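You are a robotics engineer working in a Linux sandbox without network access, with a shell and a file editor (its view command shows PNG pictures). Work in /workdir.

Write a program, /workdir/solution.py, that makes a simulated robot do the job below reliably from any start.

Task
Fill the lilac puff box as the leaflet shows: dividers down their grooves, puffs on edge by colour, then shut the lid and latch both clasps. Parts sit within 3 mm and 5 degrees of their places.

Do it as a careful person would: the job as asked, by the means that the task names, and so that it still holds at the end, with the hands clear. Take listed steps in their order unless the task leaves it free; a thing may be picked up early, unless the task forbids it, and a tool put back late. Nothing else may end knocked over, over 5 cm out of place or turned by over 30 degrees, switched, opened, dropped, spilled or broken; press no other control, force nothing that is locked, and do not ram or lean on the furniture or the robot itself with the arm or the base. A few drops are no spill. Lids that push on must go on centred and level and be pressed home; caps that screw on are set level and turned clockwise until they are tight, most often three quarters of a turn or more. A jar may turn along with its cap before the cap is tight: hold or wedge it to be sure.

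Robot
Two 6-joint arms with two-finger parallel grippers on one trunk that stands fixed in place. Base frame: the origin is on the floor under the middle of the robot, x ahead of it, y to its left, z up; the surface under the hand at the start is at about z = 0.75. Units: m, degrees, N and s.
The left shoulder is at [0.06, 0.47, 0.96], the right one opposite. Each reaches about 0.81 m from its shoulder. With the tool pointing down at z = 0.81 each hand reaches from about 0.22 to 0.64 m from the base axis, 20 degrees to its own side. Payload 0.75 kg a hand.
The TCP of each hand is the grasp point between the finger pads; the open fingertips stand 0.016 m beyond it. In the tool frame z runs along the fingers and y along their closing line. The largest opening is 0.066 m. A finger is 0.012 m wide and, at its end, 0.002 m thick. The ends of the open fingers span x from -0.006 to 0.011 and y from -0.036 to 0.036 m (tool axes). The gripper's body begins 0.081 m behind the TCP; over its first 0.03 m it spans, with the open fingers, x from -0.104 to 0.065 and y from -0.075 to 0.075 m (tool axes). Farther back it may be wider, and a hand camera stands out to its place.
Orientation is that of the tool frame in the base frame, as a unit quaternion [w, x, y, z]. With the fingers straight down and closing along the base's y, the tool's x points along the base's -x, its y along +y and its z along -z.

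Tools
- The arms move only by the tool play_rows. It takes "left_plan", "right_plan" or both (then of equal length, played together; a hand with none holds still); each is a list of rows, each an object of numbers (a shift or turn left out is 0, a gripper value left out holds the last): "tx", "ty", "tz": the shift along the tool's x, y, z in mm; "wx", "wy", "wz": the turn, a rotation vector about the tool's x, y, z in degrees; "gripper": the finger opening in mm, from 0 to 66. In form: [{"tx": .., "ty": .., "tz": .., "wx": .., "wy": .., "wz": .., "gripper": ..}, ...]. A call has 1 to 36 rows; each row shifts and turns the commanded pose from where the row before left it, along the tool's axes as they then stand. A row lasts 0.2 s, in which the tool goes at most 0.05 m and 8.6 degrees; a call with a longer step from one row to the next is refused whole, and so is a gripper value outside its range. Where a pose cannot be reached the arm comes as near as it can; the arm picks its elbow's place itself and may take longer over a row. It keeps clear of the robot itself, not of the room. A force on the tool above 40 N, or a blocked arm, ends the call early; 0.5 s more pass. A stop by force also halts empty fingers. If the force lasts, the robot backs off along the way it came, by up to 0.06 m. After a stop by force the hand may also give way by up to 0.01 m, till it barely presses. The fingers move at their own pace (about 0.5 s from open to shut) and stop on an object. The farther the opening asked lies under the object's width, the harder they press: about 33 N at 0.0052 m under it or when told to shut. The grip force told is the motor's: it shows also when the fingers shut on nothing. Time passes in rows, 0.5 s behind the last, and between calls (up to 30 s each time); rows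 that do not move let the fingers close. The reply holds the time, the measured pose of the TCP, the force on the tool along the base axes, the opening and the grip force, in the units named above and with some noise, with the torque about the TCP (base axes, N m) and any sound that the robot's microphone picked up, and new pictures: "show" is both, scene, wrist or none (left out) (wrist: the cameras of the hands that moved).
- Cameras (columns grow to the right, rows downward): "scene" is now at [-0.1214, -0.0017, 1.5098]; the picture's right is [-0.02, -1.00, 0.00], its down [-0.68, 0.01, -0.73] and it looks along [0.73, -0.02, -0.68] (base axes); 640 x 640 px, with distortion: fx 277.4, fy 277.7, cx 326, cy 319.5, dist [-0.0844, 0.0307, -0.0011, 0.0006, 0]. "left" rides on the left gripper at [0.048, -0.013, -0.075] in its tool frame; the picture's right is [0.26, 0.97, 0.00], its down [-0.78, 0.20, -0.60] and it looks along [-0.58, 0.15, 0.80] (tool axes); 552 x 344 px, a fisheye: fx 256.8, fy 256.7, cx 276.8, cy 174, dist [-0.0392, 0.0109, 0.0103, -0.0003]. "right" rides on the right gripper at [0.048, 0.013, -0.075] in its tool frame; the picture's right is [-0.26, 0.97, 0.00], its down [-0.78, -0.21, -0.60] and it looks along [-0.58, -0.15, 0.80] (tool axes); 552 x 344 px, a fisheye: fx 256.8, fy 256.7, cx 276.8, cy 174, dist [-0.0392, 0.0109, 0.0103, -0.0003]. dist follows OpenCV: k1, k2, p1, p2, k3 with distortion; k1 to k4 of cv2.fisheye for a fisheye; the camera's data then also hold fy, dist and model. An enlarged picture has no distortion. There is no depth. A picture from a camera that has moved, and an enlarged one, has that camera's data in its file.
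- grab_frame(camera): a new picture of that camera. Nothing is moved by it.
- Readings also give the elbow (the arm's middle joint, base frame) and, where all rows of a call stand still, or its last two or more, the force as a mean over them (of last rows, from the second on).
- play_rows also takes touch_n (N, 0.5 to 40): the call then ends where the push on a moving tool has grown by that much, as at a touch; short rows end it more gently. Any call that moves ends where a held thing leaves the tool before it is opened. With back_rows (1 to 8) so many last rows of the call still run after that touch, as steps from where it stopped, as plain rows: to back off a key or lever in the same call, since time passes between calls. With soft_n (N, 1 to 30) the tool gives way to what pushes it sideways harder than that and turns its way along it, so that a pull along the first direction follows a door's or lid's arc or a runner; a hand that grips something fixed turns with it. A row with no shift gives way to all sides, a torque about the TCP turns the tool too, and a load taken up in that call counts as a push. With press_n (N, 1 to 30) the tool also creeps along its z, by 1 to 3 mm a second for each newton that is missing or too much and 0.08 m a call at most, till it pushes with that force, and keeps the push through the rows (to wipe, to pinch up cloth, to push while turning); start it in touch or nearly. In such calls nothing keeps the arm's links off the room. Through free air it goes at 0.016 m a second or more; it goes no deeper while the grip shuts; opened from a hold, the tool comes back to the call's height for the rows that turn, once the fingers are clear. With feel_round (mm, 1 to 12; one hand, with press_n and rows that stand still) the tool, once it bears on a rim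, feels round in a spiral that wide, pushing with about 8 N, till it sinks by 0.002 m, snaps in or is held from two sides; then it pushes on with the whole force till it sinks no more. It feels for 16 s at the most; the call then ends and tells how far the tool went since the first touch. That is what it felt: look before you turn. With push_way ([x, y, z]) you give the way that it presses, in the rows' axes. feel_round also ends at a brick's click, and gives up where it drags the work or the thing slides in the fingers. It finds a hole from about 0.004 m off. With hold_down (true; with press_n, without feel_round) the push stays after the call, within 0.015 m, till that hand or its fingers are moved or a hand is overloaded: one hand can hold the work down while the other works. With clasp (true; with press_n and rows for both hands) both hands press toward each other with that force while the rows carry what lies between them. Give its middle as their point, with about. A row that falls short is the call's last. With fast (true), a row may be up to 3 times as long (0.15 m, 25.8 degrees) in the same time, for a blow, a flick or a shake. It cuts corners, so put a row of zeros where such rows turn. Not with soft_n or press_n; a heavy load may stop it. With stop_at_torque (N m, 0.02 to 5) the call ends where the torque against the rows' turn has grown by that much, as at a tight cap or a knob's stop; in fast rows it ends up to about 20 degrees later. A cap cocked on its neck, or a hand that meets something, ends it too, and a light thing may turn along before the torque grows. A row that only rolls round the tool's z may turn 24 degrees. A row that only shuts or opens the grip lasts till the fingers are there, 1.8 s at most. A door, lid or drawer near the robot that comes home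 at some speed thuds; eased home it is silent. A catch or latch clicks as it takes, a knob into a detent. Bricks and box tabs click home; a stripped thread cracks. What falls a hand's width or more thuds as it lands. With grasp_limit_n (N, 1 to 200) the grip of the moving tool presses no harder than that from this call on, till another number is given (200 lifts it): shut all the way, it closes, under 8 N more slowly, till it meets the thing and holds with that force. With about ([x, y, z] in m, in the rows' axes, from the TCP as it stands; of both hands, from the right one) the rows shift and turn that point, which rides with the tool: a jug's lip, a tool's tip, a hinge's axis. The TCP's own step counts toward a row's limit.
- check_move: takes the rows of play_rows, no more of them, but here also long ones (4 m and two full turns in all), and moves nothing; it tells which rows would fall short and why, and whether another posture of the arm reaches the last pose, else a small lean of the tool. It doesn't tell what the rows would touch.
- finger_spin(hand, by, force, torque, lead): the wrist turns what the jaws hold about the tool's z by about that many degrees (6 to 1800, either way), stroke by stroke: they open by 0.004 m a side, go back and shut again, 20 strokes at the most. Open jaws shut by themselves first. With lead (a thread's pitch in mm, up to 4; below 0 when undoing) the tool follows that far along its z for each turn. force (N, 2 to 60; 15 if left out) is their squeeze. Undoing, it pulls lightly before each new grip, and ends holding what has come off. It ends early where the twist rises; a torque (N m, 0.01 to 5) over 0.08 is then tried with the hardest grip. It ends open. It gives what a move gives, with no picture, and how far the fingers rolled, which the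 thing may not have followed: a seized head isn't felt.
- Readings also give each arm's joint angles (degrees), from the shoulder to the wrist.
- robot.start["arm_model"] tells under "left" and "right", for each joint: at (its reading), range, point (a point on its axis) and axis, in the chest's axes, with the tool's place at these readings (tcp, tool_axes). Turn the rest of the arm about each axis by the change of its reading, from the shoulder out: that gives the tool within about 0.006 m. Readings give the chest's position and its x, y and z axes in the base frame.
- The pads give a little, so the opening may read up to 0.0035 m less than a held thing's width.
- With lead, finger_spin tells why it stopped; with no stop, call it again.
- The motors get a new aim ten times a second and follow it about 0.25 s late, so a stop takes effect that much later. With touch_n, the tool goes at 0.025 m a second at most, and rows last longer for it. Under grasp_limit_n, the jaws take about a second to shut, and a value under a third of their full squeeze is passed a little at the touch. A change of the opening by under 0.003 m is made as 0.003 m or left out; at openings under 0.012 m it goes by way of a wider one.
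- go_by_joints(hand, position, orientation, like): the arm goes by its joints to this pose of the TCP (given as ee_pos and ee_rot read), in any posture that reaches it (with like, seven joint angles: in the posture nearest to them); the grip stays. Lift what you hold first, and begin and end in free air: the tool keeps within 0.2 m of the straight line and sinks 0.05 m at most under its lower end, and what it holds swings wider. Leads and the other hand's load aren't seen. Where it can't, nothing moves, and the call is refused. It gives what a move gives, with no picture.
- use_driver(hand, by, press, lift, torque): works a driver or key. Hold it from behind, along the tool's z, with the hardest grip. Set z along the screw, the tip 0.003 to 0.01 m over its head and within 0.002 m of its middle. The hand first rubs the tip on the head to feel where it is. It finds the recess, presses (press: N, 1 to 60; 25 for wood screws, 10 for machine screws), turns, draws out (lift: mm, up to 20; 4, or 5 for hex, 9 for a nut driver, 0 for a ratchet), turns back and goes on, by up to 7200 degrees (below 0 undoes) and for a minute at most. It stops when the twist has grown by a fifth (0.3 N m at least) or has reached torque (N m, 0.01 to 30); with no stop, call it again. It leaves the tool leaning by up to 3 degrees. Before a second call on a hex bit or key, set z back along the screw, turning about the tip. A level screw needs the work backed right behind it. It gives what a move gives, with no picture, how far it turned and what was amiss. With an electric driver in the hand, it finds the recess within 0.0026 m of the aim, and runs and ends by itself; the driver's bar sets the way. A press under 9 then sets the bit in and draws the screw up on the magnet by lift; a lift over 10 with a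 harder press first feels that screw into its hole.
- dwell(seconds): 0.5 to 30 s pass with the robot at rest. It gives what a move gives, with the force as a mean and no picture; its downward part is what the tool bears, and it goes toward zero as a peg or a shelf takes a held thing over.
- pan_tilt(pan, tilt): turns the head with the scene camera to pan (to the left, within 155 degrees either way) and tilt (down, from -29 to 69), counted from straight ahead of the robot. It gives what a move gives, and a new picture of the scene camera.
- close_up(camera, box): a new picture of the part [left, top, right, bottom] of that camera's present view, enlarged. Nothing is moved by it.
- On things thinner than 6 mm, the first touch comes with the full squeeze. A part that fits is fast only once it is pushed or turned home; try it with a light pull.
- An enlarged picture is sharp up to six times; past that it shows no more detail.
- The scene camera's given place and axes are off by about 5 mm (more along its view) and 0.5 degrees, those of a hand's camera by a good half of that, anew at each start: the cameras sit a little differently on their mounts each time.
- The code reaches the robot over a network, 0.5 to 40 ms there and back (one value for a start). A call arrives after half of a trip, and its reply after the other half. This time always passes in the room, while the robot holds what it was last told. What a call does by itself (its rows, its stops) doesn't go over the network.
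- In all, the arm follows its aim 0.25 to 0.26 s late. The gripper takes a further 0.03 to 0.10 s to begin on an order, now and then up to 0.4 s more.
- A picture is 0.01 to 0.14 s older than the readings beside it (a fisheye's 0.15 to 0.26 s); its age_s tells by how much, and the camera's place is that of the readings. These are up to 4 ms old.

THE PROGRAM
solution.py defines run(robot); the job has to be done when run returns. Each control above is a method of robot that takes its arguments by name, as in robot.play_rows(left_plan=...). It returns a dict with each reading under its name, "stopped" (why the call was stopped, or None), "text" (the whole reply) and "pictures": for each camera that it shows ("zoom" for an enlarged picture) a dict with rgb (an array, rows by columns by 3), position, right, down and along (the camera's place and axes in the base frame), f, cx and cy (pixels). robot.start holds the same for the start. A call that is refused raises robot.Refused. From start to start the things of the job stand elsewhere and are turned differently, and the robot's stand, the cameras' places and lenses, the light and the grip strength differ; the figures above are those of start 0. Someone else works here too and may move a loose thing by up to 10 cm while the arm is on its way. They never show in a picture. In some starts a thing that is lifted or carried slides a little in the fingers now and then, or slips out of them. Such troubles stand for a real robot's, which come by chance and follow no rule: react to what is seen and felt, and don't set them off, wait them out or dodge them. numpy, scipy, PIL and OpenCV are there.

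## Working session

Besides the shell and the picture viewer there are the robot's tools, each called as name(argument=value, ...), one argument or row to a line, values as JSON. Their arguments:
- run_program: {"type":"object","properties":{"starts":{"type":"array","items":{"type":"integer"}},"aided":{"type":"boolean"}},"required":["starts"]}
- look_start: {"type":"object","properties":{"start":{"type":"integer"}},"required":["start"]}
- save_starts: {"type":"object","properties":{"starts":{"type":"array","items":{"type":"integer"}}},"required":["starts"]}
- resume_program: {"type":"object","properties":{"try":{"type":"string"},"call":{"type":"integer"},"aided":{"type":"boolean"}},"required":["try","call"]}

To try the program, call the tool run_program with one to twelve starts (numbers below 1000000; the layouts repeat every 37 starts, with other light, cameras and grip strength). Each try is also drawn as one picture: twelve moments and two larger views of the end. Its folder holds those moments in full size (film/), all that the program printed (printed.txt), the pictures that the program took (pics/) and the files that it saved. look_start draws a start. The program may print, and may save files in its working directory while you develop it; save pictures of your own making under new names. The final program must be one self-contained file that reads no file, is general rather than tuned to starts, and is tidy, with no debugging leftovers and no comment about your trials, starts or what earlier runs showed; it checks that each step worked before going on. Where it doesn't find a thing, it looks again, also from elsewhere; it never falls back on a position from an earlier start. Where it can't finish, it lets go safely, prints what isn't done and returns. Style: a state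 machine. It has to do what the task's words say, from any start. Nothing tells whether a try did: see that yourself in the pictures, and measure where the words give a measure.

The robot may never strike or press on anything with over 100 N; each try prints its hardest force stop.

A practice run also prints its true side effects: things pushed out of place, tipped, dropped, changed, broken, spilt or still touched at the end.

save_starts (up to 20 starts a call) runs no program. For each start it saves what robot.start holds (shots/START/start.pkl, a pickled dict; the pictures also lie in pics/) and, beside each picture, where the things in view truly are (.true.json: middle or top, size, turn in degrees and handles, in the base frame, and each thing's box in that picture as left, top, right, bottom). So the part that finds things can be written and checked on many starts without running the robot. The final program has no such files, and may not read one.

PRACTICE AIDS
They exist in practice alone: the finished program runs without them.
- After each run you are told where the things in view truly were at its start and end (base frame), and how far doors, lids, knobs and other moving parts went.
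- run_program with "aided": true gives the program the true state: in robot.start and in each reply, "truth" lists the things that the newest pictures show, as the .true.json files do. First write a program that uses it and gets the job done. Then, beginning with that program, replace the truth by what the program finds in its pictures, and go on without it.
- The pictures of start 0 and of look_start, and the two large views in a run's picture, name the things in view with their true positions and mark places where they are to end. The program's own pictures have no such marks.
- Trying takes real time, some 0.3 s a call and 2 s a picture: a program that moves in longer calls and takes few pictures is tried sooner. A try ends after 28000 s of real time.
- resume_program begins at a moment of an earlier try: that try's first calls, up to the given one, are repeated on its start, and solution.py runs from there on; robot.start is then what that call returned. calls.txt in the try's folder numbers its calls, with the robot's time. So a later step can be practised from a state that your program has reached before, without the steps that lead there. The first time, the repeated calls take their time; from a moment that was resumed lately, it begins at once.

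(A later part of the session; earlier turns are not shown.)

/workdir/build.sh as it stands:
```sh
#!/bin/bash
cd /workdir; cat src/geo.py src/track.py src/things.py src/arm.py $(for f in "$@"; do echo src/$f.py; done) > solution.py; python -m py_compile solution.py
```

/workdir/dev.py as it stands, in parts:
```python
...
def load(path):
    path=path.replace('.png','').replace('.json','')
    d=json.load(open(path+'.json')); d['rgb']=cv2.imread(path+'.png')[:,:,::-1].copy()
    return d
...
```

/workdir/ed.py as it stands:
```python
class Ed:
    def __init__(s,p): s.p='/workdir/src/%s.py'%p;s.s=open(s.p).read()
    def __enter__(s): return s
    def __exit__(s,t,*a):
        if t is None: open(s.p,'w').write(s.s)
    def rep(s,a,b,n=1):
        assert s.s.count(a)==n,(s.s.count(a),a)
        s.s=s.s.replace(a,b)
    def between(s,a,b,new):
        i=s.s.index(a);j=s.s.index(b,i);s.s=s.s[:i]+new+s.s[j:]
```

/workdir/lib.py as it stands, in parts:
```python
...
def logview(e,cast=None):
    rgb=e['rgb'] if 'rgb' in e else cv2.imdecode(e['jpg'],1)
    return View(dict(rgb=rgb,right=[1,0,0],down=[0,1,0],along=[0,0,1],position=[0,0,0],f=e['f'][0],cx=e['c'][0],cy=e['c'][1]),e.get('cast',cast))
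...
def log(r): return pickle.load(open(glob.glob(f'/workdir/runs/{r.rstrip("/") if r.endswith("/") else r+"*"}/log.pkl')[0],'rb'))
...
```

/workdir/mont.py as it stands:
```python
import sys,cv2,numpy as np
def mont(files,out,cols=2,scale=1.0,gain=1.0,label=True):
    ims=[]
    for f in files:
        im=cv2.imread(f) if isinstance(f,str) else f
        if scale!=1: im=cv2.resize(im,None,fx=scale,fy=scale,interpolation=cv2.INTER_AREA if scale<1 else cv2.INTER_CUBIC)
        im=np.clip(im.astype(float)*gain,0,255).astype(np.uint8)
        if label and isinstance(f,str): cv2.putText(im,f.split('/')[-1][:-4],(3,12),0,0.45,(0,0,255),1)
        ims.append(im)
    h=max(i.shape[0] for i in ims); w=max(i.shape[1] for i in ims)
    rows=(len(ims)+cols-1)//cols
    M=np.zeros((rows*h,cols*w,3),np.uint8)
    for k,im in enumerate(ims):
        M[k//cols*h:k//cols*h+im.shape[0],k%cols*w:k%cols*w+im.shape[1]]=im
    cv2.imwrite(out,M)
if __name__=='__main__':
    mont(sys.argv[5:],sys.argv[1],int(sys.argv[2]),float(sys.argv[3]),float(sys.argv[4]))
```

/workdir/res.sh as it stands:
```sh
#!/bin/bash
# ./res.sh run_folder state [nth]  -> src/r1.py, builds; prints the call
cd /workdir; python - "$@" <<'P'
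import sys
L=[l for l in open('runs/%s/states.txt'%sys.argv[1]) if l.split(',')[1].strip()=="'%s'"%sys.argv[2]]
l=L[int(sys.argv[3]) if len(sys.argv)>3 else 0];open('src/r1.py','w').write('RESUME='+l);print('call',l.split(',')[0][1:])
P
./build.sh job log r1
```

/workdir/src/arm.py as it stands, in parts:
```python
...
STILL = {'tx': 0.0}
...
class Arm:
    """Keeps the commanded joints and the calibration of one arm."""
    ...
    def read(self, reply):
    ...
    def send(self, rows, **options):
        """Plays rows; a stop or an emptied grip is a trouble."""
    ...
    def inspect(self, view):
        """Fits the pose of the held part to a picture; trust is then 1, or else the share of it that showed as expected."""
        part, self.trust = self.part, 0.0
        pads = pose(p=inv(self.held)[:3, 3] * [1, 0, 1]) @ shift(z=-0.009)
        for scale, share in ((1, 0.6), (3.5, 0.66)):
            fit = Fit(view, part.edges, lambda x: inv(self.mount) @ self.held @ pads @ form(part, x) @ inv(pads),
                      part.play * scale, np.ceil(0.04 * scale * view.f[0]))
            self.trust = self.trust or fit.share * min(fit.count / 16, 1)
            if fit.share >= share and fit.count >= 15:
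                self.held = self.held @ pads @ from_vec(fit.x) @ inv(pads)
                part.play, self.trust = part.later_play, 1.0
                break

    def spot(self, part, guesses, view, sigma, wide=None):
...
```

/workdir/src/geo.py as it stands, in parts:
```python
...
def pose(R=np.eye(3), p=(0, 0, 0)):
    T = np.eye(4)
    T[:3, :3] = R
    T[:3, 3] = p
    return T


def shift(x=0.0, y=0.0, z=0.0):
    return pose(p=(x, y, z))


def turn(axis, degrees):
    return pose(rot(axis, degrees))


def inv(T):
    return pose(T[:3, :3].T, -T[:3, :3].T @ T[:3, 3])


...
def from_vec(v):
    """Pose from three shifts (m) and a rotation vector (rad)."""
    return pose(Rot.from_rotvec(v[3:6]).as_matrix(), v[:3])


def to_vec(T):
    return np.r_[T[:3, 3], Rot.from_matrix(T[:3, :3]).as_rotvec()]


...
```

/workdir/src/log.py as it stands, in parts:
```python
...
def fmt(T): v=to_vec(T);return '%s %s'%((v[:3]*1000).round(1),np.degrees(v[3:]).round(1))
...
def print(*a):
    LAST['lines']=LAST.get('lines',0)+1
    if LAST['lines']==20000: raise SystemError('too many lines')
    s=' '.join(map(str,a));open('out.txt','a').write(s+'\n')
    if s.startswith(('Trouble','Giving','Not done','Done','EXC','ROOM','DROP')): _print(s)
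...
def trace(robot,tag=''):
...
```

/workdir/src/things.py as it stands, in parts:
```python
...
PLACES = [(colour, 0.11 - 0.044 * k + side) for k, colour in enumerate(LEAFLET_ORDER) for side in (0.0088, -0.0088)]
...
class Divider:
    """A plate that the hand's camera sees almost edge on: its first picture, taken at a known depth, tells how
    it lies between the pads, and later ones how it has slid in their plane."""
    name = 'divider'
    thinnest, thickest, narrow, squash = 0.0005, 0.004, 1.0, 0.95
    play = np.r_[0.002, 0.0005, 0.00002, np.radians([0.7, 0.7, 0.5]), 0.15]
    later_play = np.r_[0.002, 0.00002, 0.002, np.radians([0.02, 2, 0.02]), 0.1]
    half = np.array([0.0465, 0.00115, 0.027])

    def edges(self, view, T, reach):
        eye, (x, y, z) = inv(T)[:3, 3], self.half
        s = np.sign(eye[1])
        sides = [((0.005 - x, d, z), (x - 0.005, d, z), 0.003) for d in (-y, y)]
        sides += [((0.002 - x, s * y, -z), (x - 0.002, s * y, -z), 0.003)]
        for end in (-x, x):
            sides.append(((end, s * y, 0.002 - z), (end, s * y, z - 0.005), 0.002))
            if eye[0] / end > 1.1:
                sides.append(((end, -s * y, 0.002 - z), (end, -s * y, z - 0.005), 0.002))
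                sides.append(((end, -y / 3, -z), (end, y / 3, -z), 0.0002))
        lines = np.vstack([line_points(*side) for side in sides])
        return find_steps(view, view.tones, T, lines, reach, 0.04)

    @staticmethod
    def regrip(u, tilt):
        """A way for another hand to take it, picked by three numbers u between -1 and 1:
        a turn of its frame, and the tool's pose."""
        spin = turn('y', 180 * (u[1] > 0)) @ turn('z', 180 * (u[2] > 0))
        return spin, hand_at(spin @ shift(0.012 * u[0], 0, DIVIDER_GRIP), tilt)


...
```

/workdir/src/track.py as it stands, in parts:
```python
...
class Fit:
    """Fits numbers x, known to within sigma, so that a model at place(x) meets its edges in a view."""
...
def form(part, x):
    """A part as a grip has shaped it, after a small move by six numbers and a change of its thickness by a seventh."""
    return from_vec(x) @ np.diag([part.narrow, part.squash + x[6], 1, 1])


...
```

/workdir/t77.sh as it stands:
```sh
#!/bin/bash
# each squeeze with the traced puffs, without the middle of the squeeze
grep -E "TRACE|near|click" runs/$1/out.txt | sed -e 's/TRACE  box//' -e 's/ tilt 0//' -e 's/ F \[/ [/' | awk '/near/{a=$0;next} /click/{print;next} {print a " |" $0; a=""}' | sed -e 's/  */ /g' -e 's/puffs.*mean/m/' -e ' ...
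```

```bash
cd /workdir && python - <<'E'
from ed import Ed
with Ed('job') as e:
    e.rep('''                arm.send([STILL] * 3, grasp_limit_n=limit)
            arm.send([{'gripper': min(1000 * arm.width + 1, 66.0)}, STILL])
''','''                arm.send([{'gripper': 1000 * arm.width - 3.5}, STILL, STILL], grasp_limit_n=limit)
''')
with Ed('log') as e:
    e.rep('''1000*P[:,0].mean())
''','''1000*P[:,0].mean())
        if len(P)==10: o+=' Y '+' '.join('%.0f'%(1000*(p[1]-PLACES[k][1]-e[:,1].mean())) for k,p in enumerate(P))
''')
    e.rep('''            print('    sweep',fmt(''','''            trace(a.robot)
            if 0: print('    sweep',fmt(''')
E
sed -i 's/mean (\\S+)/mean (\\S+)/' t73.py; ./res.sh 063_start506 shut_lid; ./build.sh job log r1 tr
```

```text
call 824
```

resume_program(
  try="063_start506",
  call=824,
  aided=true,
)

```text
start 506: the program ran to its end; ended at 1288 s after 174 calls; force stops 0; side effects: none; picture: runs/069_start506/film.png
truly, at the start (base frame, m): lilac puff box middle [0.518, 0.149, 0.779], turned -84.0 degrees; divider middle [0.556, 0.535, 0.785], turned -115.0 degrees; divider middle [0.54, 0.501, 0.785], turned -115.0 degrees; divider middle [0.524, 0.467, 0.785], turned -115.0 degrees; divider middle [0.508, 0.432, 0.785], turned -115.0 degrees; divider middle [0.491, 0.398, 0.785], turned -115.0 degrees; brown cushion puff middle [0.476, -0.066, 0.785], turned -5.0 degrees; brown cushion puff middle [0.541, -0.229, 0.785], turned -5.0 degrees; purple cushion puff middle [0.386, -0.162, 0.785], turned -5.0 degrees; purple cushion puff middle [0.551, -0.125, 0.785], turned -5.0 degrees; pink cushion puff middle [0.461, -0.221, 0.785], turned -5.0 degrees; pink cushion puff middle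 [0.396, -0.058, 0.785], turned -5.0 degrees; yellow cushion puff middle [0.471, -0.117, 0.785], turned -5.0 degrees; yellow cushion puff middle [0.546, -0.177, 0.785], turned -5.0 degrees; green cushion puff middle [0.391, -0.11, 0.785], turned -5.0 degrees; green cushion puff middle [0.466, -0.169, 0.785], turned -5.0 degrees
truly, at the end (base frame, m): lilac puff box middle [0.521, 0.145, 0.779], turned -87.0 degrees; divider middle [0.519, 0.232, 0.781], turned -87.0 degrees; divider middle [0.521, 0.188, 0.781], turned -87.0 degrees; divider middle [0.523, 0.144, 0.781], turned -87.0 degrees; divider middle [0.525, 0.101, 0.781], turned -87.0 degrees; divider middle [0.527, 0.057, 0.781], turned -87.0 degrees; brown cushion puff middle [0.517, 0.246, 0.781], turned 2.0 degrees; brown cushion puff middle [0.516, 0.264, 0.781], turned 2.0 degrees; purple cushion puff middle [0.519, 0.204, 0.781], turned 2.0 degrees; purple cushion puff middle [0.519, 0.221, 0.781], turned 2.0 degrees; pink cushion puff middle [0.523, 0.176, 0.781], turned 2.0 degrees; pink cushion puff middle [0.522, 0.158, 0.781], turned 2.0 degrees; yellow cushion puff middle [0.525, 0.111, 0.781], turned 1.0 degrees; yellow cushion puff middle [0.524, 0.13, 0.781], turned 2.0 degrees; green cushion puff middle [0.528, 0.067, 0.781], turned 1.0 degrees; green cushion puff middle [0.526, 0.084, 0.781], turned 1.0 degrees
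Done: the box is filled, shut and latched.
Done score: n 15 worst P8 3.6 P9 3.4 P7 3.0 yaw 2
```

```bash
cd /workdir && r=$(ls runs | tail -1); awk '/STATE latch/{exit} {print}' runs/$r/out.txt | grep -E "TRACE|heard" | uniq | cut -c1-150;  ./t77.sh $r | cut -c1-160 | sed -e 's/near.*al/al/'; python t73.py ${r:0:3}
```

```text
TRACE shut_lid box [513. 152. 779.] 6.6 tilt 0 div 0.8 puffs 0 0 1 -0 2 0 0 1 1 2 mean 0.9 Y -0 -1 1 2 -0 1 1 -1 0 1
TRACE  box [513. 152. 779.] 6.6 tilt 0 div 0.8 puffs 0 0 1 -0 2 0 0 1 1 2 mean 0.9 Y -0 -1 1 2 -0 1 1 -1 0 1
TRACE  box [513. 144. 779.] 5.0 tilt 0 div 0.4 puffs 0 0 0 -0 3 1 1 1 1 2 mean 1.0 Y 0 -1 1 2 1 0 1 -1 -0 1
TRACE  box [515. 142. 779.] 3.7 tilt 0 div 0.5 puffs 0 0 1 -0 2 1 1 2 1 2 mean 1.0 Y 0 -0 1 2 1 0 1 -1 -0 0
TRACE  box [517. 141. 779.] 2.6 tilt 0 div -0.1 puffs -1 -1 0 -0 1 0 0 1 1 2 mean 0.6 Y -0 -1 1 1 -0 0 -0 -1 -0 0
TRACE  box [518. 140. 779.] 2.2 tilt 0 div 0.3 puffs -1 -0 -0 -1 2 0 0 1 1 2 mean 0.4 Y -0 -1 1 1 1 0 1 -1 -0 0
TRACE  box [519. 139. 779.] 2.0 tilt 0 div 0.1 puffs -0 -1 1 -0 2 0 0 1 1 1 mean 0.6 Y 0 -1 1 2 0 1 0 -0 0 1
TRACE  box [520. 139. 779.] 1.3 tilt 0 div -0.1 puffs -1 -1 -0 -1 2 0 -0 1 1 1 mean 0.1 Y -0 -1 1 1 1 0 1 -1 -0 0
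  heard thud
TRACE  box [520. 139. 779.] 1.3 tilt 0 div -0.1 puffs -1 -1 -0 -1 2 0 -0 1 1 1 mean 0.1 Y -0 -2 1 1 -0 0 -0 -1 -0 0
 |TRACE shut_lid box [513. 152.] 6.6 div 0.8 m 0.9 Y -0 -1 1 2 -0 1 1 -1 0 1
 | [513. 152.] 6.6 div 0.8 m 0.9 Y -0 -1 1 2 -0 1 1 -1 0 1
 | [513. 144.] 5.0 div 0.4 m 1.0 Y 0 -1 1 2 1 0 1 -1 -0 1
 | [515. 142.] 3.7 div 0.5 m 1.0 Y 0 -0 1 2 1 0 1 -1 -0 0
 | [517. 141.] 2.6 div -0.1 m 0.6 Y -0 -1 1 1 -0 0 -0 -1 -0 0
 | [518. 140.] 2.2 div 0.3 m 0.4 Y -0 -1 1 1 1 0 1 -1 -0 0
 | [519. 139.] 2.0 div 0.1 m 0.6 Y 0 -1 1 2 0 1 0 -0 0 1
 | [520. 139.] 1.3 div -0.1 m 0.1 Y -0 -1 1 1 1 0 1 -1 -0 0
 | [520. 139.] 1.3 div -0.1 m 0.1 Y -0 -2 1 1 -0 0 -0 -1 -0 0
 |TRACE latch box [520. 139.] 1.3 div -0.1 m 0.1 Y -0 -2 1 1 -0 0 -0 -1 -0 0
 al 17.9 w 62.0 0.1 [-9.1 5.1 2.8] | [520. 139.] 1.3 div 0.3 m 0.4 Y 0 -1 1 2 0 1 0 -0 0 1
 P al 22.1 w 61.7 0.1 [-5.1 2.3 19.7] | [530. 134.] 0.4 div 0.3 m -0.5 Y 1 0 2 2 1 0 1 -1 -0 -1
 42.0 al 23.2 w 60.5 12.6 [-3.4 1.3 26.2] | [531. 134.] -0.0 div -0.1 m -1.6 Y 1 0 2 2 1 0 -0 -1
 heard click
 42.0 al 23.8 w 59.2 24.7 [-4. 1.5 24. ] | [531. 134.] 0.0 div -0.1 m -0.8 Y 1 -1 2 1 1 0 -0 -2 
 55.7 al 23.8 w 59.5 7.3 [-4. 1.9 24.3] | [531. 134.] 0.0 div -0.1 m -0.8 Y 1 -1 2 1 1 0 -0 -2 -
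 56.0 al 23.8 w 59.5 4.6 [-4.2 1.9 24.3] | [531. 134.] -0.3 div 0.1 m -0.8 Y 1 -1 2 1 1 0 -0 -2 
 al 23.6 w 60.1 4.0 [ 9.2 -4.6 12.8] | [530. 135.] -0.0 div -0.1 m -1.1 Y 1 -1 2 2 1 0 -0 -1 -1 -1
 al 22.8 w 59.8 3.8 [ 9.4 -6.8 7.2] | [527. 138.] 0.8 div -0.1 m -1.0 Y 1 -1 2 1 -0 0 -0 -2 -1 -1
 al 21.3 w 59.5 1.9 [ 5.7 -3.9 3.1] | [523. 141.] 1.7 div 0.3 m -0.3 Y -0 -1 1 1 -0 0 -0 -2 -2 -
 al 20.0 w 59.2 2.1 [-0.2 0. 0.2] | [521. 142.] 2.2 div 0.5 m 0.1 Y 1 0 2 2 1 0 -0 -2 -1 -2
 al 18.5 w 54.9 0.1 [-2.1 2.2 -3.6] | [520. 142.] 2.6 div 0.9 m 0.7 Y 1 0 2 2 1 0 -0 -2 -2 -2
 al 18.3 w 55.2 0.3 [-1. 2. -4.] | [521. 142.] 2.2 div 0.3 m 0.2 Y 1 -1 2 2 1 0 -0 -2 -2 -2
 al 18.7 w 66.0 0.0 [-0.8 0.7 -3. ] | [521. 142.] 2.2 div 0.5 m 0.4 Y 1 -1 2 2 1 0 -0 -2 -2 -2
 |TRACE latch box [521. 142.] 2.2 div 0.5 m 0.4 Y 1 -1 2 2 1 0 -0 -2 -2 -2
 al 18.1 w 62.0 0.0 [-7.5 7.5 4.3] | [522. 141.] 2.6 div 0.9 m 0.4 Y 0 -0 1 2 0 -0 -1 -2 -3 -
 P al 21.5 w 62.6 1.7 [-2.1 0. 18.1] | [527. 138.] 2.6 div -0.1 m -0.9 Y 1 -0 2 3 0 -0 -1 -2 -
 42.0 al 22.5 w 61.1 3.5 [-3.5 1. 26.9] | [527. 138.] 2.9 div 0.1 m -0.8 Y 1 -0 2 2 0 -0 -1 -2
 heard click
 42.0 al 23.8 w 59.8 18.8 [-4.3 0.5 25.6] | [527. 138.] 2.9 div 0.1 m -0.3 Y 1 -0 2 2 -0 -0 -1
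 56.3 al 23.7 w 59.8 6.4 [-3.6 0.6 26.3] | [527. 138.] 2.9 div 0.1 m -0.3 Y 1 -0 2 2 -0 -0 -1 
 56.3 al 23.7 w 60.1 3.7 [-3.6 0.9 25.8] | [527. 138.] 3.0 div 0.3 m -0.3 Y 1 -0 2 2 0 -0 -1 -
 al 23.6 w 60.1 5.1 [-1.9 1.7 15. ] | [527. 138.] 3.0 div 0.3 m -0.3 Y 1 -0 1 2 0 -0 -1 -2 -3 
 al 23.1 w 60.5 4.2 [ 3.6 -4.2 8.1] | [526. 139.] 2.9 div 0.1 m -0.5 Y 1 1 2 3 0 -0 -1 -2 -3 -
 al 22.4 w 60.1 3.0 [ 3. -3.7 5. ] | [523. 143.] 2.6 div -0.1 m -0.5 Y 1 1 2 3 1 0 -1 -3 -3 -3
 al 21.1 w 59.8 1.8 [-3.1 4.3 4. ] | [520. 145.] 2.5 div 0.7 m 0.1 Y 1 0 2 2 1 0 -0 -2 -2 -2
 al 19.8 w 55.2 0.1 [-8.1 10.2 1.6] | [520. 145.] 2.3 div 0.1 m -0.3 Y 2 0 2 2 0 0 -1 -2 -3 -2
 al 19.9 w 66.0 0.1 [-7.8 9.7 0.6] |TRACE latch box [521. 145.] 2.6 div -0.1 m -0.2 Y 1 1 2 3 
 |TRACE finish box [521. 145.] 2.6 div -0.1 m -0.2 Y 1 1 2 3 1 0 -1 -3 -3 -3
069/506 0 l 10 box   1   3 dP  -0.3 drift   10  -6 click 62/0 60/13 60/7 60/6 60/9 60/9 60/13 60/15 60/16 60/19 60/19 60/19 59/25 60/7 60/5 z 48.8
069/506 1 l 10 box   0   3 dP  -0.0 drift    5  -4 click 63/2 61/4 61/4 61/6 60/8 60/12 60/12 60/16 60/16 60/19 60/6 60/4 z 49.8
```

```bash
cd /workdir && grep -l "log.pkl" *.py | tail -5; f=$(grep -l "log.pkl" *.py | xargs ls -t | head -1); cat $f | cut -c1-220 | head -30; grep -n "LOG.append" src/log.py | cut -c150-520; grep -n "^class View" -A30 src/track.py
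```

```text
t68.py
t7.py
t70.py
t8.py
t9.py
"""Fills the lilac puff box as its leaflet shows, shuts its lid and latches its clasps.

The head camera finds the box, the dividers' rack and the puffs' tray. From there on, line models that are fitted
to the hands' pictures tell where the things, the held part and the hand itself are. Job is the state machine.
Lengths are in metres; a thing's frame has x away from the robot, y to its left and z up.
"""
from collections import Counter
from contextlib import suppress
from functools import cached_property
from itertools import product

import cv2
import numpy as np
from scipy.optimize import linear_sum_assignment
from scipy.spatial.transform import Rotation as Rot


# ---------------------------------------------------------------- rigid motions

def rot(axis, degrees):
    i, j = {'x': (1, 2), 'y': (2, 0), 'z': (0, 1)}[axis]
    R = np.eye(3)
    R[i, i] = R[j, j] = np.cos(np.radians(degrees))
    R[j, i] = np.sin(np.radians(degrees))
    R[i, j] = -R[j, i]
    return R


def pose(R=np.eye(3), p=(0, 0, 0)):
    T = np.eye(4)
AMPLING_FACTOR_444])[1],cast=v.cast,f=v.f,c=v.c,tool=a.tool,mount=a.mount,q=a.q,base=a.base,offset=a.offset,width=a.width,part=a.part and a.part.name,held0=a.held,poses={t.name:t.pose for t in LAST['things']},dividers=set(LAST['things'][0].dividers),lid=LAST['things'][0].lid))
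```

```bash
cd /workdir && cat t70.py | cut -c1-220 | head -20; grep -n "class View" -A28 src/geo.py src/track.py | cut -c1-170
```

```text
from lib import *
import sys,re,multiprocessing as mp
def one(d):
    out=[];wide={int(m[1]) for m in re.finditer(r"^  (\d+) \w \w+ ok \{'wide",open(d+'/out.txt').read(),re.M)}
    for n,e in enumerate(pickle.load(open(d+'/log.pkl','rb'))):
        if e.get('thing')!='box' or not e.get('ok'): continue
        v=logview(e);b=Box();b.dividers=e['dividers'];b.lid=e['lid'];T=e['T']
        f=best_peaks(b.edges(v,T,2.5));met=(np.abs(misses(v,T,f))<1)&(f[:,7]>0)
        J=slopes(lambda x:misses(v,T@shift(*x),f),np.zeros(2))[1];ac=abs(J[:,1])>abs(J[:,0])
        end=abs(f[:,1])>0.129
        out.append((d.split('/')[-1],n,e['state'],e['lid'],n in wide,met.mean(),met[ac].sum(),ac.sum(),met[~ac].sum(),(~ac).sum(),met[end].sum(),end.sum()))
    return out
if __name__=='__main__':
    ds=sorted(sum((glob.glob(f'/workdir/runs/{p}*') for p in sys.argv[1:]),[]))
    R=sum(mp.Pool(2).map(one,ds),[]);pickle.dump(R,open('/tmp/t70.pkl','wb'))
src/geo.py:171:class View:
src/geo.py-172-    """A picture with its camera model; T is the camera's pose as the robot reads it, box the box's pose in it."""
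src/geo.py-173-
src/geo.py-174-    def __init__(self, picture, cast=None):
src/geo.py-175-        self.cast, self.likenesses, self.box = cast, {}, None
src/geo.py-176-        self.rgb = picture['rgb']
src/geo.py-177-        self.h, self.w = self.rgb.shape[:2]
src/geo.py-178-        axes = np.column_stack([picture[k] for k in ('right', 'down', 'along')])
src/geo.py-179-        u, _, vt = np.linalg.svd(axes)
src/geo.py-180-        self.T = pose(u @ vt, picture['position'])
src/geo.py-181-        self.f = np.array([picture['f'], picture.get('fy', picture['f'])], float)
src/geo.py-182-        self.c = np.array([picture['cx'], picture['cy']], float)
src/geo.py-183-        self.model = picture.get('model')
src/geo.py-184-        self.dist = np.array(picture.get('dist', ()), float)
src/geo.py-185-
src/geo.py-186-    def distort(self, xy):
src/geo.py-187-        r2 = np.sum(xy * xy, -1, keepdims=True)
src/geo.py-188-        k = self.dist
src/geo.py-189-        if self.model == 'fisheye':
src/geo.py-190-            r = np.sqrt(r2) + 1e-12
src/geo.py-191-            t = np.arctan(r)
src/geo.py-192-            return xy / r * t * (1 + t * t * (k[0] + t * t * (k[1] + t * t * (k[2] + t * t * k[3]))))
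src/geo.py-193-        if self.model and len(k):
src/geo.py-194-            x, y = xy[..., :1], xy[..., 1:]
src/geo.py-195-            skew = np.concatenate([2 * k[2] * x * y + k[3] * (r2 + 2 * x * x),
src/geo.py-196-                                   k[2] * (r2 + 2 * y * y) + 2 * k[3] * x * y], -1)
src/geo.py-197-            return xy * (1 + r2 * (k[0] + r2 * (k[1] + r2 * k[4]))) + skew
src/geo.py-198-        return xy
src/geo.py-199-
```

```bash
cd /workdir && cat lib.py | cut -c1-200; cat > t80.py <<'E'
from lib import *
L=pickle.load(open('runs/063_start508/log.pkl','rb'))
d=Divider()
def fit(e,held,scale):
    v=logview(e);pads=pose(p=inv(held)[:3,3]*[1,0,1])@shift(z=-0.009)
    f=Fit(v,d.edges,lambda x:inv(e['mount'])@held@pads@form(d,x)@inv(pads),d.later_play*scale,np.ceil(0.04*scale*v.f[0]))
    return f,held@pads@from_vec(f.x)@inv(pads)
ref=L[21]['held']
for n in range(19,33):
    e=L[n];s=''
    for name,h in(('own',e['held0']),('ref',ref)):
        for sc in(1,3.5):
            f,H=fit(e,h,sc);x=to_vec(inv(ref)@H);s+=' | %s%.0f s %.2f n %2d (%4.1f %4.1f %4.1f)'%(name,sc,f.share,f.count,x[0]*1000,x[2]*1000,np.degrees(x[4]))
    print(n,s)
E
python t80.py
```

```text
from dev import *
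for f in('geo','track','things','arm','job'):exec(open(f'/workdir/src/{f}.py').read())
from mont import mont
np.set_printoptions(precision=2)
def logview(e,cast=None):
    rgb=e['rgb'] if 'rgb' in e else cv2.imdecode(e['jpg'],1)
    return View(dict(rgb=rgb,right=[1,0,0],down=[0,1,0],along=[0,0,1],position=[0,0,0],f=e['f'][0],cx=e['c'][0],cy=e['c'][1]),e.get('cast',cast))
def fmt(T): v=to_vec(T);return '%s %s'%((v[:3]*1000).round(1),np.degrees(v[3:]).round(1))
def fake(e):
    a=Arm.__new__(Arm);a.name=e['arm'];a.q=e['q'];a.base=e.get('base',np.eye(4));a.offset=e['offset'];a.mount=e['mount'];a.cast=e.get('cast');a.width=e['width'];a.offsets={'box':0,'rack':0,'tray':0};a
def log(r): return pickle.load(open(glob.glob(f'/workdir/runs/{r.rstrip("/") if r.endswith("/") else r+"*"}/log.pkl')[0],'rb'))
def zoom(v,P,r=40,s=5,lines=(),gain=None):
    u=v.pixels(P);x0,y0=int(u[0])-r,int(u[1])-r
    im=np.clip(v.rgb[:,:,::-1]*(gain or 200/v.white.max()),0,255).astype(np.uint8)
    M=np.float32([[s,0,-x0*s+(s-1)/2],[0,s,-y0*s+(s-1)/2]]);o=cv2.warpAffine(im,M,(2*r*s,2*r*s),flags=cv2.INTER_CUBIC)
    for L,c in lines:
        for p in v.pixels(L):
            q=M@[*p,1]
            if abs(q).max()<3000: cv2.circle(o,(int(q[0]*16),int(q[1]*16)),18,c,-1,cv2.LINE_AA,4)
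    return o
def scatter(x,y,cols,title='',size=(520,400)):
    im=np.full((size[1],size[0],3),255,np.uint8);x0,x1,y0,y1=x.min(),x.max(),y.min(),y.max()
    X=lambda v:int(40+(v-x0)/(x1-x0)*(size[0]-50));Y=lambda v:int(size[1]-20-(v-y0)/(y1-y0)*(size[1]-40))
    for lo,hi,ax in((x0,x1,0),(y0,y1,1)):
        st=min(s for s in(.001,.002,.005,.01,.02,.05,.1,.2,.5,1,2,5,10,20,50) if (hi-lo)/s<9)
        for v in np.arange(np.ceil(lo/st)*st,hi,st):
            cv2.line(im,*(((X(v),0),(X(v),size[1]-15)) if ax==0 else((35,Y(v)),(size[0],Y(v)))),(220,220,220));cv2.putText(im,'%g'%round(v,3),(X(v)-12,size[1]-3) if ax==0 else(0,Y(v)),0,0.38,(0,0,0))
    for a,b,c in zip(x,y,cols): cv2.circle(im,(X(a),Y(b)),2,c,-1)
    cv2.putText(im,title,(50,12),0,0.5,(0,0,0));return im
19  | own1 s 0.37 n 34 (-2.4 -4.0  8.6) | own4 s 0.63 n 52 (11.5 -10.1 -1.0) | ref1 s 0.63 n 40 (-0.1 -1.7  0.1) | ref4 s 0.66 n 41 (-0.2 -1.8  0.1)
20  | own1 s 0.52 n 47 (-1.9 -2.7  5.1) | own4 s 0.98 n 59 (-0.0 -0.1 -0.1) | ref1 s 0.98 n 59 (-0.0 -0.1 -0.1) | ref4 s 0.98 n 59 (-0.0  0.1 -0.1)
21  | own1 s 0.92 n 55 (-0.0 -0.1  0.1) | own4 s 0.75 n 50 (-6.2 -1.4  4.0) | ref1 s 0.92 n 55 (-0.0 -0.0  0.1) | ref4 s 0.75 n 50 (-6.2 -1.3  4.0)
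22  | own1 s 0.61 n 39 (-1.1 -3.7  1.7) | own4 s 0.56 n 36 (-1.1 -4.9  1.7) | ref1 s 0.61 n 39 (-1.1 -3.5  1.7) | ref4 s 0.72 n 43 ( 2.5 -0.9 -9.8)
23  | own1 s 0.62 n 40 (-2.2 -4.7  3.0) | own4 s 0.64 n 44 (-7.2 -5.8  5.1) | ref1 s 0.95 n 55 ( 3.0  0.8 -9.0) | ref4 s 0.55 n 38 (-7.4 -4.6  4.0)
24  | own1 s 0.58 n 38 (-4.2 -4.6  4.9) | own4 s 0.57 n 39 (-6.6 -4.3  4.9) | ref1 s 0.97 n 58 ( 3.1  0.9 -8.6) | ref4 s 0.59 n 41 (-6.7 -5.0  4.9)
25  | own1 s 0.64 n 42 (-3.7 -4.7  3.2) | own4 s 0.70 n 46 (-3.7 -4.8  3.2) | ref1 s 0.61 n 38 ( 0.5 -3.7  1.0) | ref4 s 0.71 n 47 (-3.7 -4.7  3.2)
26  | own1 s 0.61 n 41 (-5.2 -5.6  4.1) | own4 s 0.59 n 43 (-10.2 -6.2  6.5) | ref1 s 0.93 n 54 ( 3.2  0.4 -8.3) | ref4 s 0.60 n 44 (-10.1 -5.6  6.5)
27  | own1 s 0.49 n 33 (-6.1 -4.9  6.4) | own4 s 0.58 n 42 (-11.3 -4.1  7.7) | ref1 s 0.98 n 58 ( 3.1  1.0 -8.8) | ref4 s 0.98 n 58 ( 3.1  1.4 -9.0)
28  | own1 s 0.67 n 46 (-6.0 -5.2  4.5) | own4 s 0.68 n 46 (-6.0 -4.7  4.5) | ref1 s 0.97 n 57 ( 3.1  1.0 -9.2) | ref4 s 0.65 n 45 (-6.0 -5.2  4.5)
29  | own1 s 0.57 n 40 (-8.1 -5.5  5.0) | own4 s 0.58 n 45 (-13.1 -7.2  8.5) | ref1 s 0.95 n 55 ( 3.0  0.8 -9.1) | ref4 s 0.93 n 55 ( 3.0  1.3 -9.6)
30  | own1 s 0.58 n 39 (-4.8 -3.8  2.3) | own4 s 0.53 n 39 (-11.5 -6.0  7.7) | ref1 s 0.97 n 58 ( 2.8  1.0 -9.0) | ref4 s 0.98 n 59 ( 2.9  1.4 -9.1)
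31  | own1 s 0.67 n 47 (-7.0 -5.4  5.1) | own4 s 0.69 n 48 (-7.1 -5.8  5.1) | ref1 s 0.63 n 38 ( 2.3 -0.9 -5.2) | ref4 s 0.69 n 48 (-7.0 -5.2  5.1)
32  | own1 s 0.62 n 44 (-8.8 -5.2  5.0) | own4 s 0.57 n 43 (-13.4 -6.5  8.9) | ref1 s 0.97 n 57 ( 3.1  0.5 -8.4) | ref4 s 0.95 n 55 ( 3.1  0.9 -8.6)
```

```bash
cd /workdir && grep -n "RIM_HEIGHT =\|SEAT_HEIGHT =\|DIVIDER_GRIP =\|RIM_HEIGHT," src/*.py | head -5; sed -n 169,232p src/arm.py; cat > t81.py <<'E'
import glob,re,sys,numpy as np
R=[]
for f in sorted(sum([glob.glob('runs/%s_*/out.txt'%a) for a in sys.argv[1:]],[])):
    t=open(f).read()
    for m in re.finditer(r'drawn \[ *(\S+) +(\S+) +(\S+) *\].*\n((?:.*\n){1,4}?) +ends \[ *(\S+) +(\S+) +(\S+) +(\S+) +(\S+) +(\S+) *\]\n(.*)',t):
        R.append((f[5:-8],float(m[1]),float(m[3]),float(m[5]),float(m[7]),'depth' in m[11]))
A=np.array([r[1:] for r in R],float);print(len(A),'ok',A[:,4].mean())
print('drawn x',np.percentile(A[:,0],[5,25,50,75,95]).round(1),'z',np.percentile(A[:,1],[5,25,50,75,95]).round(1))
for r in R:
    if not r[5] and '508' not in r[0] or r[1]>3.5: print(r)
E
python t81.py 04? 05? 06?
```

```text
src/things.py:8:SEAT_HEIGHT = 0.031
src/things.py:9:RIM_HEIGHT = 0.058
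src/things.py:20:DIVIDER_GRIP = 0.009

    def travel(self, *poses):
        """A quick move by the joints through free air, with its middle lifted where it would sag."""
        path = [self.q]
        for goal in map(self.joints_for, poses):
            first, middle, last = (self.tool_at(q) @ TIP for q in (path[-1], (path[-1] + goal) / 2, goal))
            sag = min(first[2, 3], last[2, 3]) - middle[2, 3]
            if sag > 0.005:
                with suppress(OutOfReach):
                    path.append(self.joints_for(shift(z=sag) @ middle @ inv(TIP)))
            path.append(goal)
        self.play(path, 0.04, 8.0)

    def glide(self, *goals, step=0.01):
        """A slow move in straight lines."""
        path, start = [self.q], self.tool
        for goal in goals:
            way = to_vec(inv(start) @ goal)
            count = int(np.ceil(max(np.linalg.norm(way[:3]) / 0.025, np.linalg.norm(way[3:]) / 0.1, 1e-3)))
            path += [self.joints_for(start @ from_vec(way * k / count)) for k in range(1, count + 1)]
            start = goal
        self.play(path, step, 4.0)

    def withdraw(self, goal):
        """Goes straight toward a goal, as far as the arm can."""
        try:
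            self.glide(goal, step=0.02)
        except OutOfReach:
            self.send([row_of(pose(p=(inv(self.tool) @ goal)[:3, 3] / 10))] * 10 + [STILL] * 2)
            self.lose_track()

    def rise(self, height):
        """Takes the fingertips straight up to a height over the table, drawing in where the reach ends."""
        goal = shift(z=TABLE + height - (self.tool @ TIP)[2, 3]) @ self.tool
        if goal[2, 3] > self.tool[2, 3] + 0.005:
            while self.reach(goal) > 0.597:
                goal = pose(p=0.002 * unit(shoulder(self.name) - goal[:3, 3])) @ goal
            self.withdraw(goal)

    def off_by(self, goal):
        """How far the fingertips, or the part that they hold, are from a goal; height counts less."""
        point = self.held if self.part else TIP
        way = ((self.tool @ point)[:3, 3] - (goal @ point)[:3, 3]) * [1, 1, 0.4]
        return float(np.hypot(np.linalg.norm(way), 0.03 * np.linalg.norm(to_vec(inv(self.tool) @ goal)[3:])))

    def settle(self, goal, within, tries=4):
        """Closes in on a goal, unless something holds the hand back."""
        for _ in range(tries):
            before = self.off_by(goal)
            if before > within:
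                self.glide(goal)
            if self.off_by(goal) > max(0.003, 0.8 * before):
                break

    def short_of(self, goal):
        """How far the fingertips have stayed behind a goal, along their own way."""
        return float((inv(self.tool @ TIP) @ goal @ TIP)[2, 3])

    def ease(self, *rows, **options):
        """Takes the strain off the joints, so that they stay at rest through the rows that follow."""
        eased = self.q + lead(self.q, 0)
        self.send(self.rows_to([eased], 0.04, 8.0) + list(rows), **options)
        self.command = eased

448 ok 0.9285714285714286
drawn x [0.3 1.2 1.7 2.4 3.3] z [-1.3 -0.3  0.2  0.8  2.4]
('040_start14', -0.0, 3.4, -42.2, 20.91, False)
('040_start2', 2.9, 1.4, -45.52, 21.7, False)
('040_start2', 4.5, 1.5, -44.62, 20.96, False)
('040_start2', 2.9, 1.3, -45.8, 20.44, False)
('040_start2', 0.4, -0.8, -50.43, 25.38, False)
('040_start8', 5.0, 0.1, -41.6, 6.65, False)
('040_start8', 0.3, -3.0, -44.95, 11.99, False)
('040_start8', 1.0, 1.1, -48.58, 13.83, False)
('040_start8', 0.3, -0.1, -50.35, 20.82, False)
('042_start16', 3.9, 1.6, -42.06, 21.75, False)
('042_start21', 2.7, 4.4, -45.73, 23.13, False)
('042_start21', -1.3, -2.0, -45.35, 17.9, False)
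('042_start22', 3.0, 3.1, -45.35, 20.69, False)
('042_start29', 4.0, -0.5, -46.62, 19.75, False)
('042_start29', 2.6, 3.0, -46.31, 23.83, False)
('042_start4', 5.6, 2.8, -44.86, 20.43, True)
('049_start215', 2.2, 7.5, -45.21, 19.12, False)
('049_start215', 0.4, 0.6, -43.97, 16.94, False)
('049_start23', 3.8, 3.4, -40.98, 16.35, False)
('049_start242', 4.5, 2.2, -34.71, 12.1, False)
('049_start242', 3.0, 5.6, -45.07, 18.81, False)
('049_start282', 4.4, 2.6, -45.77, 19.45, False)
('049_start282', 3.2, 0.7, -41.99, 20.47, False)
('049_start298', 2.7, -0.5, -45.36, 18.6, False)
('049_start34', 5.7, 2.8, -45.02, 14.87, True)
('050_start0', 3.8, 1.8, -44.98, 14.47, True)
('052_start21', 4.1, 2.2, -43.51, 21.72, False)
('053_start0', 4.8, 3.1, -43.63, 20.91, True)
('055_start306', 3.9, 3.4, -43.31, 22.63, False)
('060_start416', 4.5, -0.6, -45.03, 14.92, True)
('060_start435', 3.9, 1.6, -45.19, 14.93, True)
('063_start508', 4.6, 0.8, -49.91, 19.34, False)
('063_start508', 5.5, 1.1, -50.04, 16.7, False)
('063_start510', 0.7, -0.9, -45.4, 18.98, False)
('063_start510', 2.1, 2.5, -45.57, 23.18, False)
```

```bash
cd /workdir && cp src/arm.py /tmp/arm_old.py && grep -n "^class Puff" -A12 src/things.py | cut -c1-150; python - <<'E'
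from ed import Ed
with Ed('arm') as e:
    e.rep('''        """Fits the pose of the held part to a picture; trust is then 1, or else the share of it that showed as expected."""
        part, self.trust = self.part, 0.0
        pads = pose(p=inv(self.held)[:3, 3] * [1, 0, 1]) @ shift(z=-0.009)
        for scale, share in ((1, 0.6), (3.5, 0.66)):
            fit = Fit(view, part.edges, lambda x: inv(self.mount) @ self.held @ pads @ form(part, x) @ inv(pads),
                      part.play * scale, np.ceil(0.04 * scale * view.f[0]))
            self.trust = self.trust or fit.share * min(fit.count / 16, 1)
            if fit.share >= share and fit.count >= 15:
                self.held = self.held @ pads @ from_vec(fit.x) @ inv(pads)
                part.play, self.trust = part.later_play, 1.0
                break
''','''        """Fits the pose of the held part to a picture; while it fits poorly, also as if it had slid or turned far.
        Trust is then 1, or else the share of it that showed as expected."""
        part, held, play, most, self.trust = self.part, self.held, self.part.play, 0.0, 0.0
        pads = pose(p=inv(held)[:3, 3] * [1, 0, 1]) @ shift(z=-0.009)
        for angle, scale, share in [(0, 1, 0.6), (0, 3.5, 0.66)] + [(angle, 1, 0.75) for angle in part.twists]:
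            start = held @ pads @ turn('y', angle)
            fit = Fit(view, part.edges, lambda x: inv(self.mount) @ start @ form(part, x) @ inv(pads),
                      play * scale, np.ceil(0.04 * scale * view.f[0]))
            self.trust = self.trust or fit.share * min(fit.count / 16, 1)
            if fit.share >= max(share, most + 0.12) and fit.count >= 15:
                self.held, most = start @ from_vec(fit.x) @ inv(pads), fit.share
                part.play, self.trust = part.later_play, 1.0
            if most >= part.good_share:
                break
''')
with Ed('things') as e:
    e.rep('''    half = np.array([0.0465, 0.00115, 0.027])
''','''    twists, good_share = (-8, 8, -16, 16), 0.8
    half = np.array([0.0465, 0.00115, 0.027])
''')
E
cat > t82.py <<'E'
from lib import *
import sys,multiprocessing as mp
ns=dict(globals());exec(open('/tmp/arm_old.py').read(),ns);old=ns['Arm'].inspect
def one(d):
    out=[];prev=None
    for n,e in enumerate(pickle.load(open(d+'/log.pkl','rb'))):
        if e.get('part')!='divider' or 'held' not in e: prev=None;continue
        r=[]
        for f in(old,Arm.inspect):
            a=Arm.__new__(Arm);a.part=Divider();a.held=e['held0'];a.mount=e['mount']
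            if prev is not None: a.part.play=Divider.later_play
            f(a,logview(e));r.append((a.trust,a.held))
        x=to_vec(inv(r[0][1])@r[1][1]);prev=n
        out.append((d.split('/')[-1],n,r[0][0],r[1][0],np.linalg.norm(x[:3])*1000,np.degrees(x[4])))
    return out
if __name__=='__main__':
    ds=sorted(sum((glob.glob(f'/workdir/runs/{p}*') for p in sys.argv[1:]),[]))
    R=sum(mp.Pool(2).map(one,ds),[]);print(len(R))
    for r in R:
        if r[4]>1.2 or abs(r[5])>1.5 or (r[2]==1)!=(r[3]==1): print('%s %d trust %.2f %.2f moved %.1f turn %.1f'%r)
E
time python t82.py 060 063
```

```text
235:class Puff:
236-    """A foam disc whose axis is y; a grip makes it thinner, or narrower along its x."""
237-    thinnest, thickest, narrow, squash = 0.005, 0.018, 1.0, 0.97
238-    play = later_play = np.r_[0.002, 0.0007, 0.002, np.radians([1.5, 0.01, 1.5]), 0.1]
239-    stances = [turn('z', yaw) @ turn('x', lean) for lean, step in ((0, 30), (30, 45), (60, 72), (90, 360))
240-               for yaw in range(0, 360 if lean else 180, step)]
241-
242-    def __init__(self, colour):
243-        self.colour, self.name, self.covering = colour, colour + ' puff', None
244-
245-    def uncovered(self, rows, eye):
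246-        """Leaves out the points that the covering fingers hide."""
247-        if self.covering is None:
445
060_start408 4 trust 1.00 1.00 moved 1.3 turn -1.1
060_start415 11 trust 1.00 1.00 moved 2.1 turn 3.0
060_start433 25 trust 1.00 1.00 moved 1.1 turn 1.9
060_start435 35 trust 1.00 1.00 moved 1.4 turn -1.2
060_start435 37 trust 1.00 1.00 moved 1.3 turn -0.7
063_start508 22 trust 1.00 0.46 moved 3.8 turn -1.7
063_start508 23 trust 1.00 1.00 moved 7.6 turn -12.1
063_start508 24 trust 0.58 1.00 moved 7.8 turn -11.7
063_start508 25 trust 1.00 1.00 moved 8.6 turn -12.3
063_start508 26 trust 1.00 1.00 moved 10.3 turn -12.6
063_start508 27 trust 0.53 1.00 moved 10.3 turn -13.7
063_start508 28 trust 1.00 1.00 moved 11.2 turn -13.8
063_start508 29 trust 0.59 1.00 moved 11.4 turn -14.1
063_start508 30 trust 1.00 1.00 moved 9.8 turn -11.8
063_start508 31 trust 1.00 1.00 moved 11.9 turn -14.4
063_start508 33 trust 0.43 1.00 moved 12.0 turn -14.4
063_start508 34 trust 1.00 0.59 moved 1.3 turn 0.8
063_start508 35 trust 0.51 1.00 moved 13.0 turn -21.1
063_start508 36 trust 0.49 1.00 moved 13.3 turn -20.4
063_start508 37 trust 1.00 1.00 moved 15.0 turn -20.9
real	1m50.786s
user	3m34.200s
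sys	0m3.901s
```

```bash
cd /workdir && ls && cat build.sh final.sh res.sh && wc -l src/*.py
```

```text
__pycache__
build.sh
dev.py
ed.py
final.sh
fitbox.py
fitfinger.py
fitfinger2.py
fitfinger3.py
fitpuff.py
fitwood.py
lib.py
mont.py
old
pics
r60.sh
r65.sh
reach.py
rec.sh
res.sh
runs
shots
sim.py
solution.py
src
start0
stats.py
stats2.py
t1.py
t10.py
t11.py
t12.py
t13.py
t14.py
t15.py
t16.py
t17.py
t18.py
t19.py
t2.py
t20.py
t21.py
t22.py
t23.py
t24.py
t25.py
t26.py
t27.py
t28.py
t29.py
t3.py
t30.py
t31.py
t32.py
t33.py
t34.py
t35.py
t36.py
t37.py
t38.py
t39.py
t4.py
t40.py
t41.py
t42.py
t43.py
t44.py
t45.py
t46.py
t47.py
t48.py
t49.py
t5.py
t50.py
t51.py
t52.py
t52b.py
t53.py
t54.py
t55.py
t56.py
t57.py
t58.py
t59.py
t6.py
t60.py
t61.py
t62.py
t63.py
t64.py
t65.py
t66.py
t67.py
t68.py
t69.py
t7.py
t70.py
t71.py
t72.py
t73.py
t74.py
t75.py
t76.py
t77.py
t77.sh
t78.sh
t79.py
t8.py
t80.py
t81.py
t82.py
t9.py
v
#!/bin/bash
cd /workdir; cat src/geo.py src/track.py src/things.py src/arm.py $(for f in "$@"; do echo src/$f.py; done) > solution.py; python -m py_compile solution.py
#!/bin/bash
cd /workdir; cat src/geo.py src/track.py src/things.py src/arm.py src/job.py | grep -v '^ *log(' > solution.py; python -m py_compile solution.py
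#!/bin/bash
# ./res.sh run_folder state [nth]  -> src/r1.py, builds; prints the call
cd /workdir; python - "$@" <<'P'
import sys
L=[l for l in open('runs/%s/states.txt'%sys.argv[1]) if l.split(',')[1].strip()=="'%s'"%sys.argv[2]]
l=L[int(sys.argv[3]) if len(sys.argv)>3 else 0];open('src/r1.py','w').write('RESUME='+l);print('call',l.split(',')[0][1:])
P
./build.sh job log r1
   369 src/arm.py
    63 src/dbg.py
    49 src/dev_arm.py
   293 src/geo.py
  1066 src/job.py
    15 src/kin_test.py
   179 src/log.py
    15 src/p1.py
     7 src/p10.py
    22 src/p11.py
     3 src/p12.py
    15 src/p13.py
    13 src/p2.py
    16 src/p3.py
    23 src/p4.py
    31 src/p5.py
    19 src/p6.py
    55 src/p7.py
    31 src/p8.py
    52 src/p9.py
     1 src/r1.py
     2 src/s15.py
     2 src/s18.py
   585 src/things.py
     1 src/tr.py
   195 src/track.py
    42 src/x1.py
    26 src/x2.py
    58 src/x3.py
    66 src/x4.py
    77 src/x5.py
    22 src/x6.py
    41 src/x7.py
    52 src/x8.py
    15 src/y0.py
  3521 total
```

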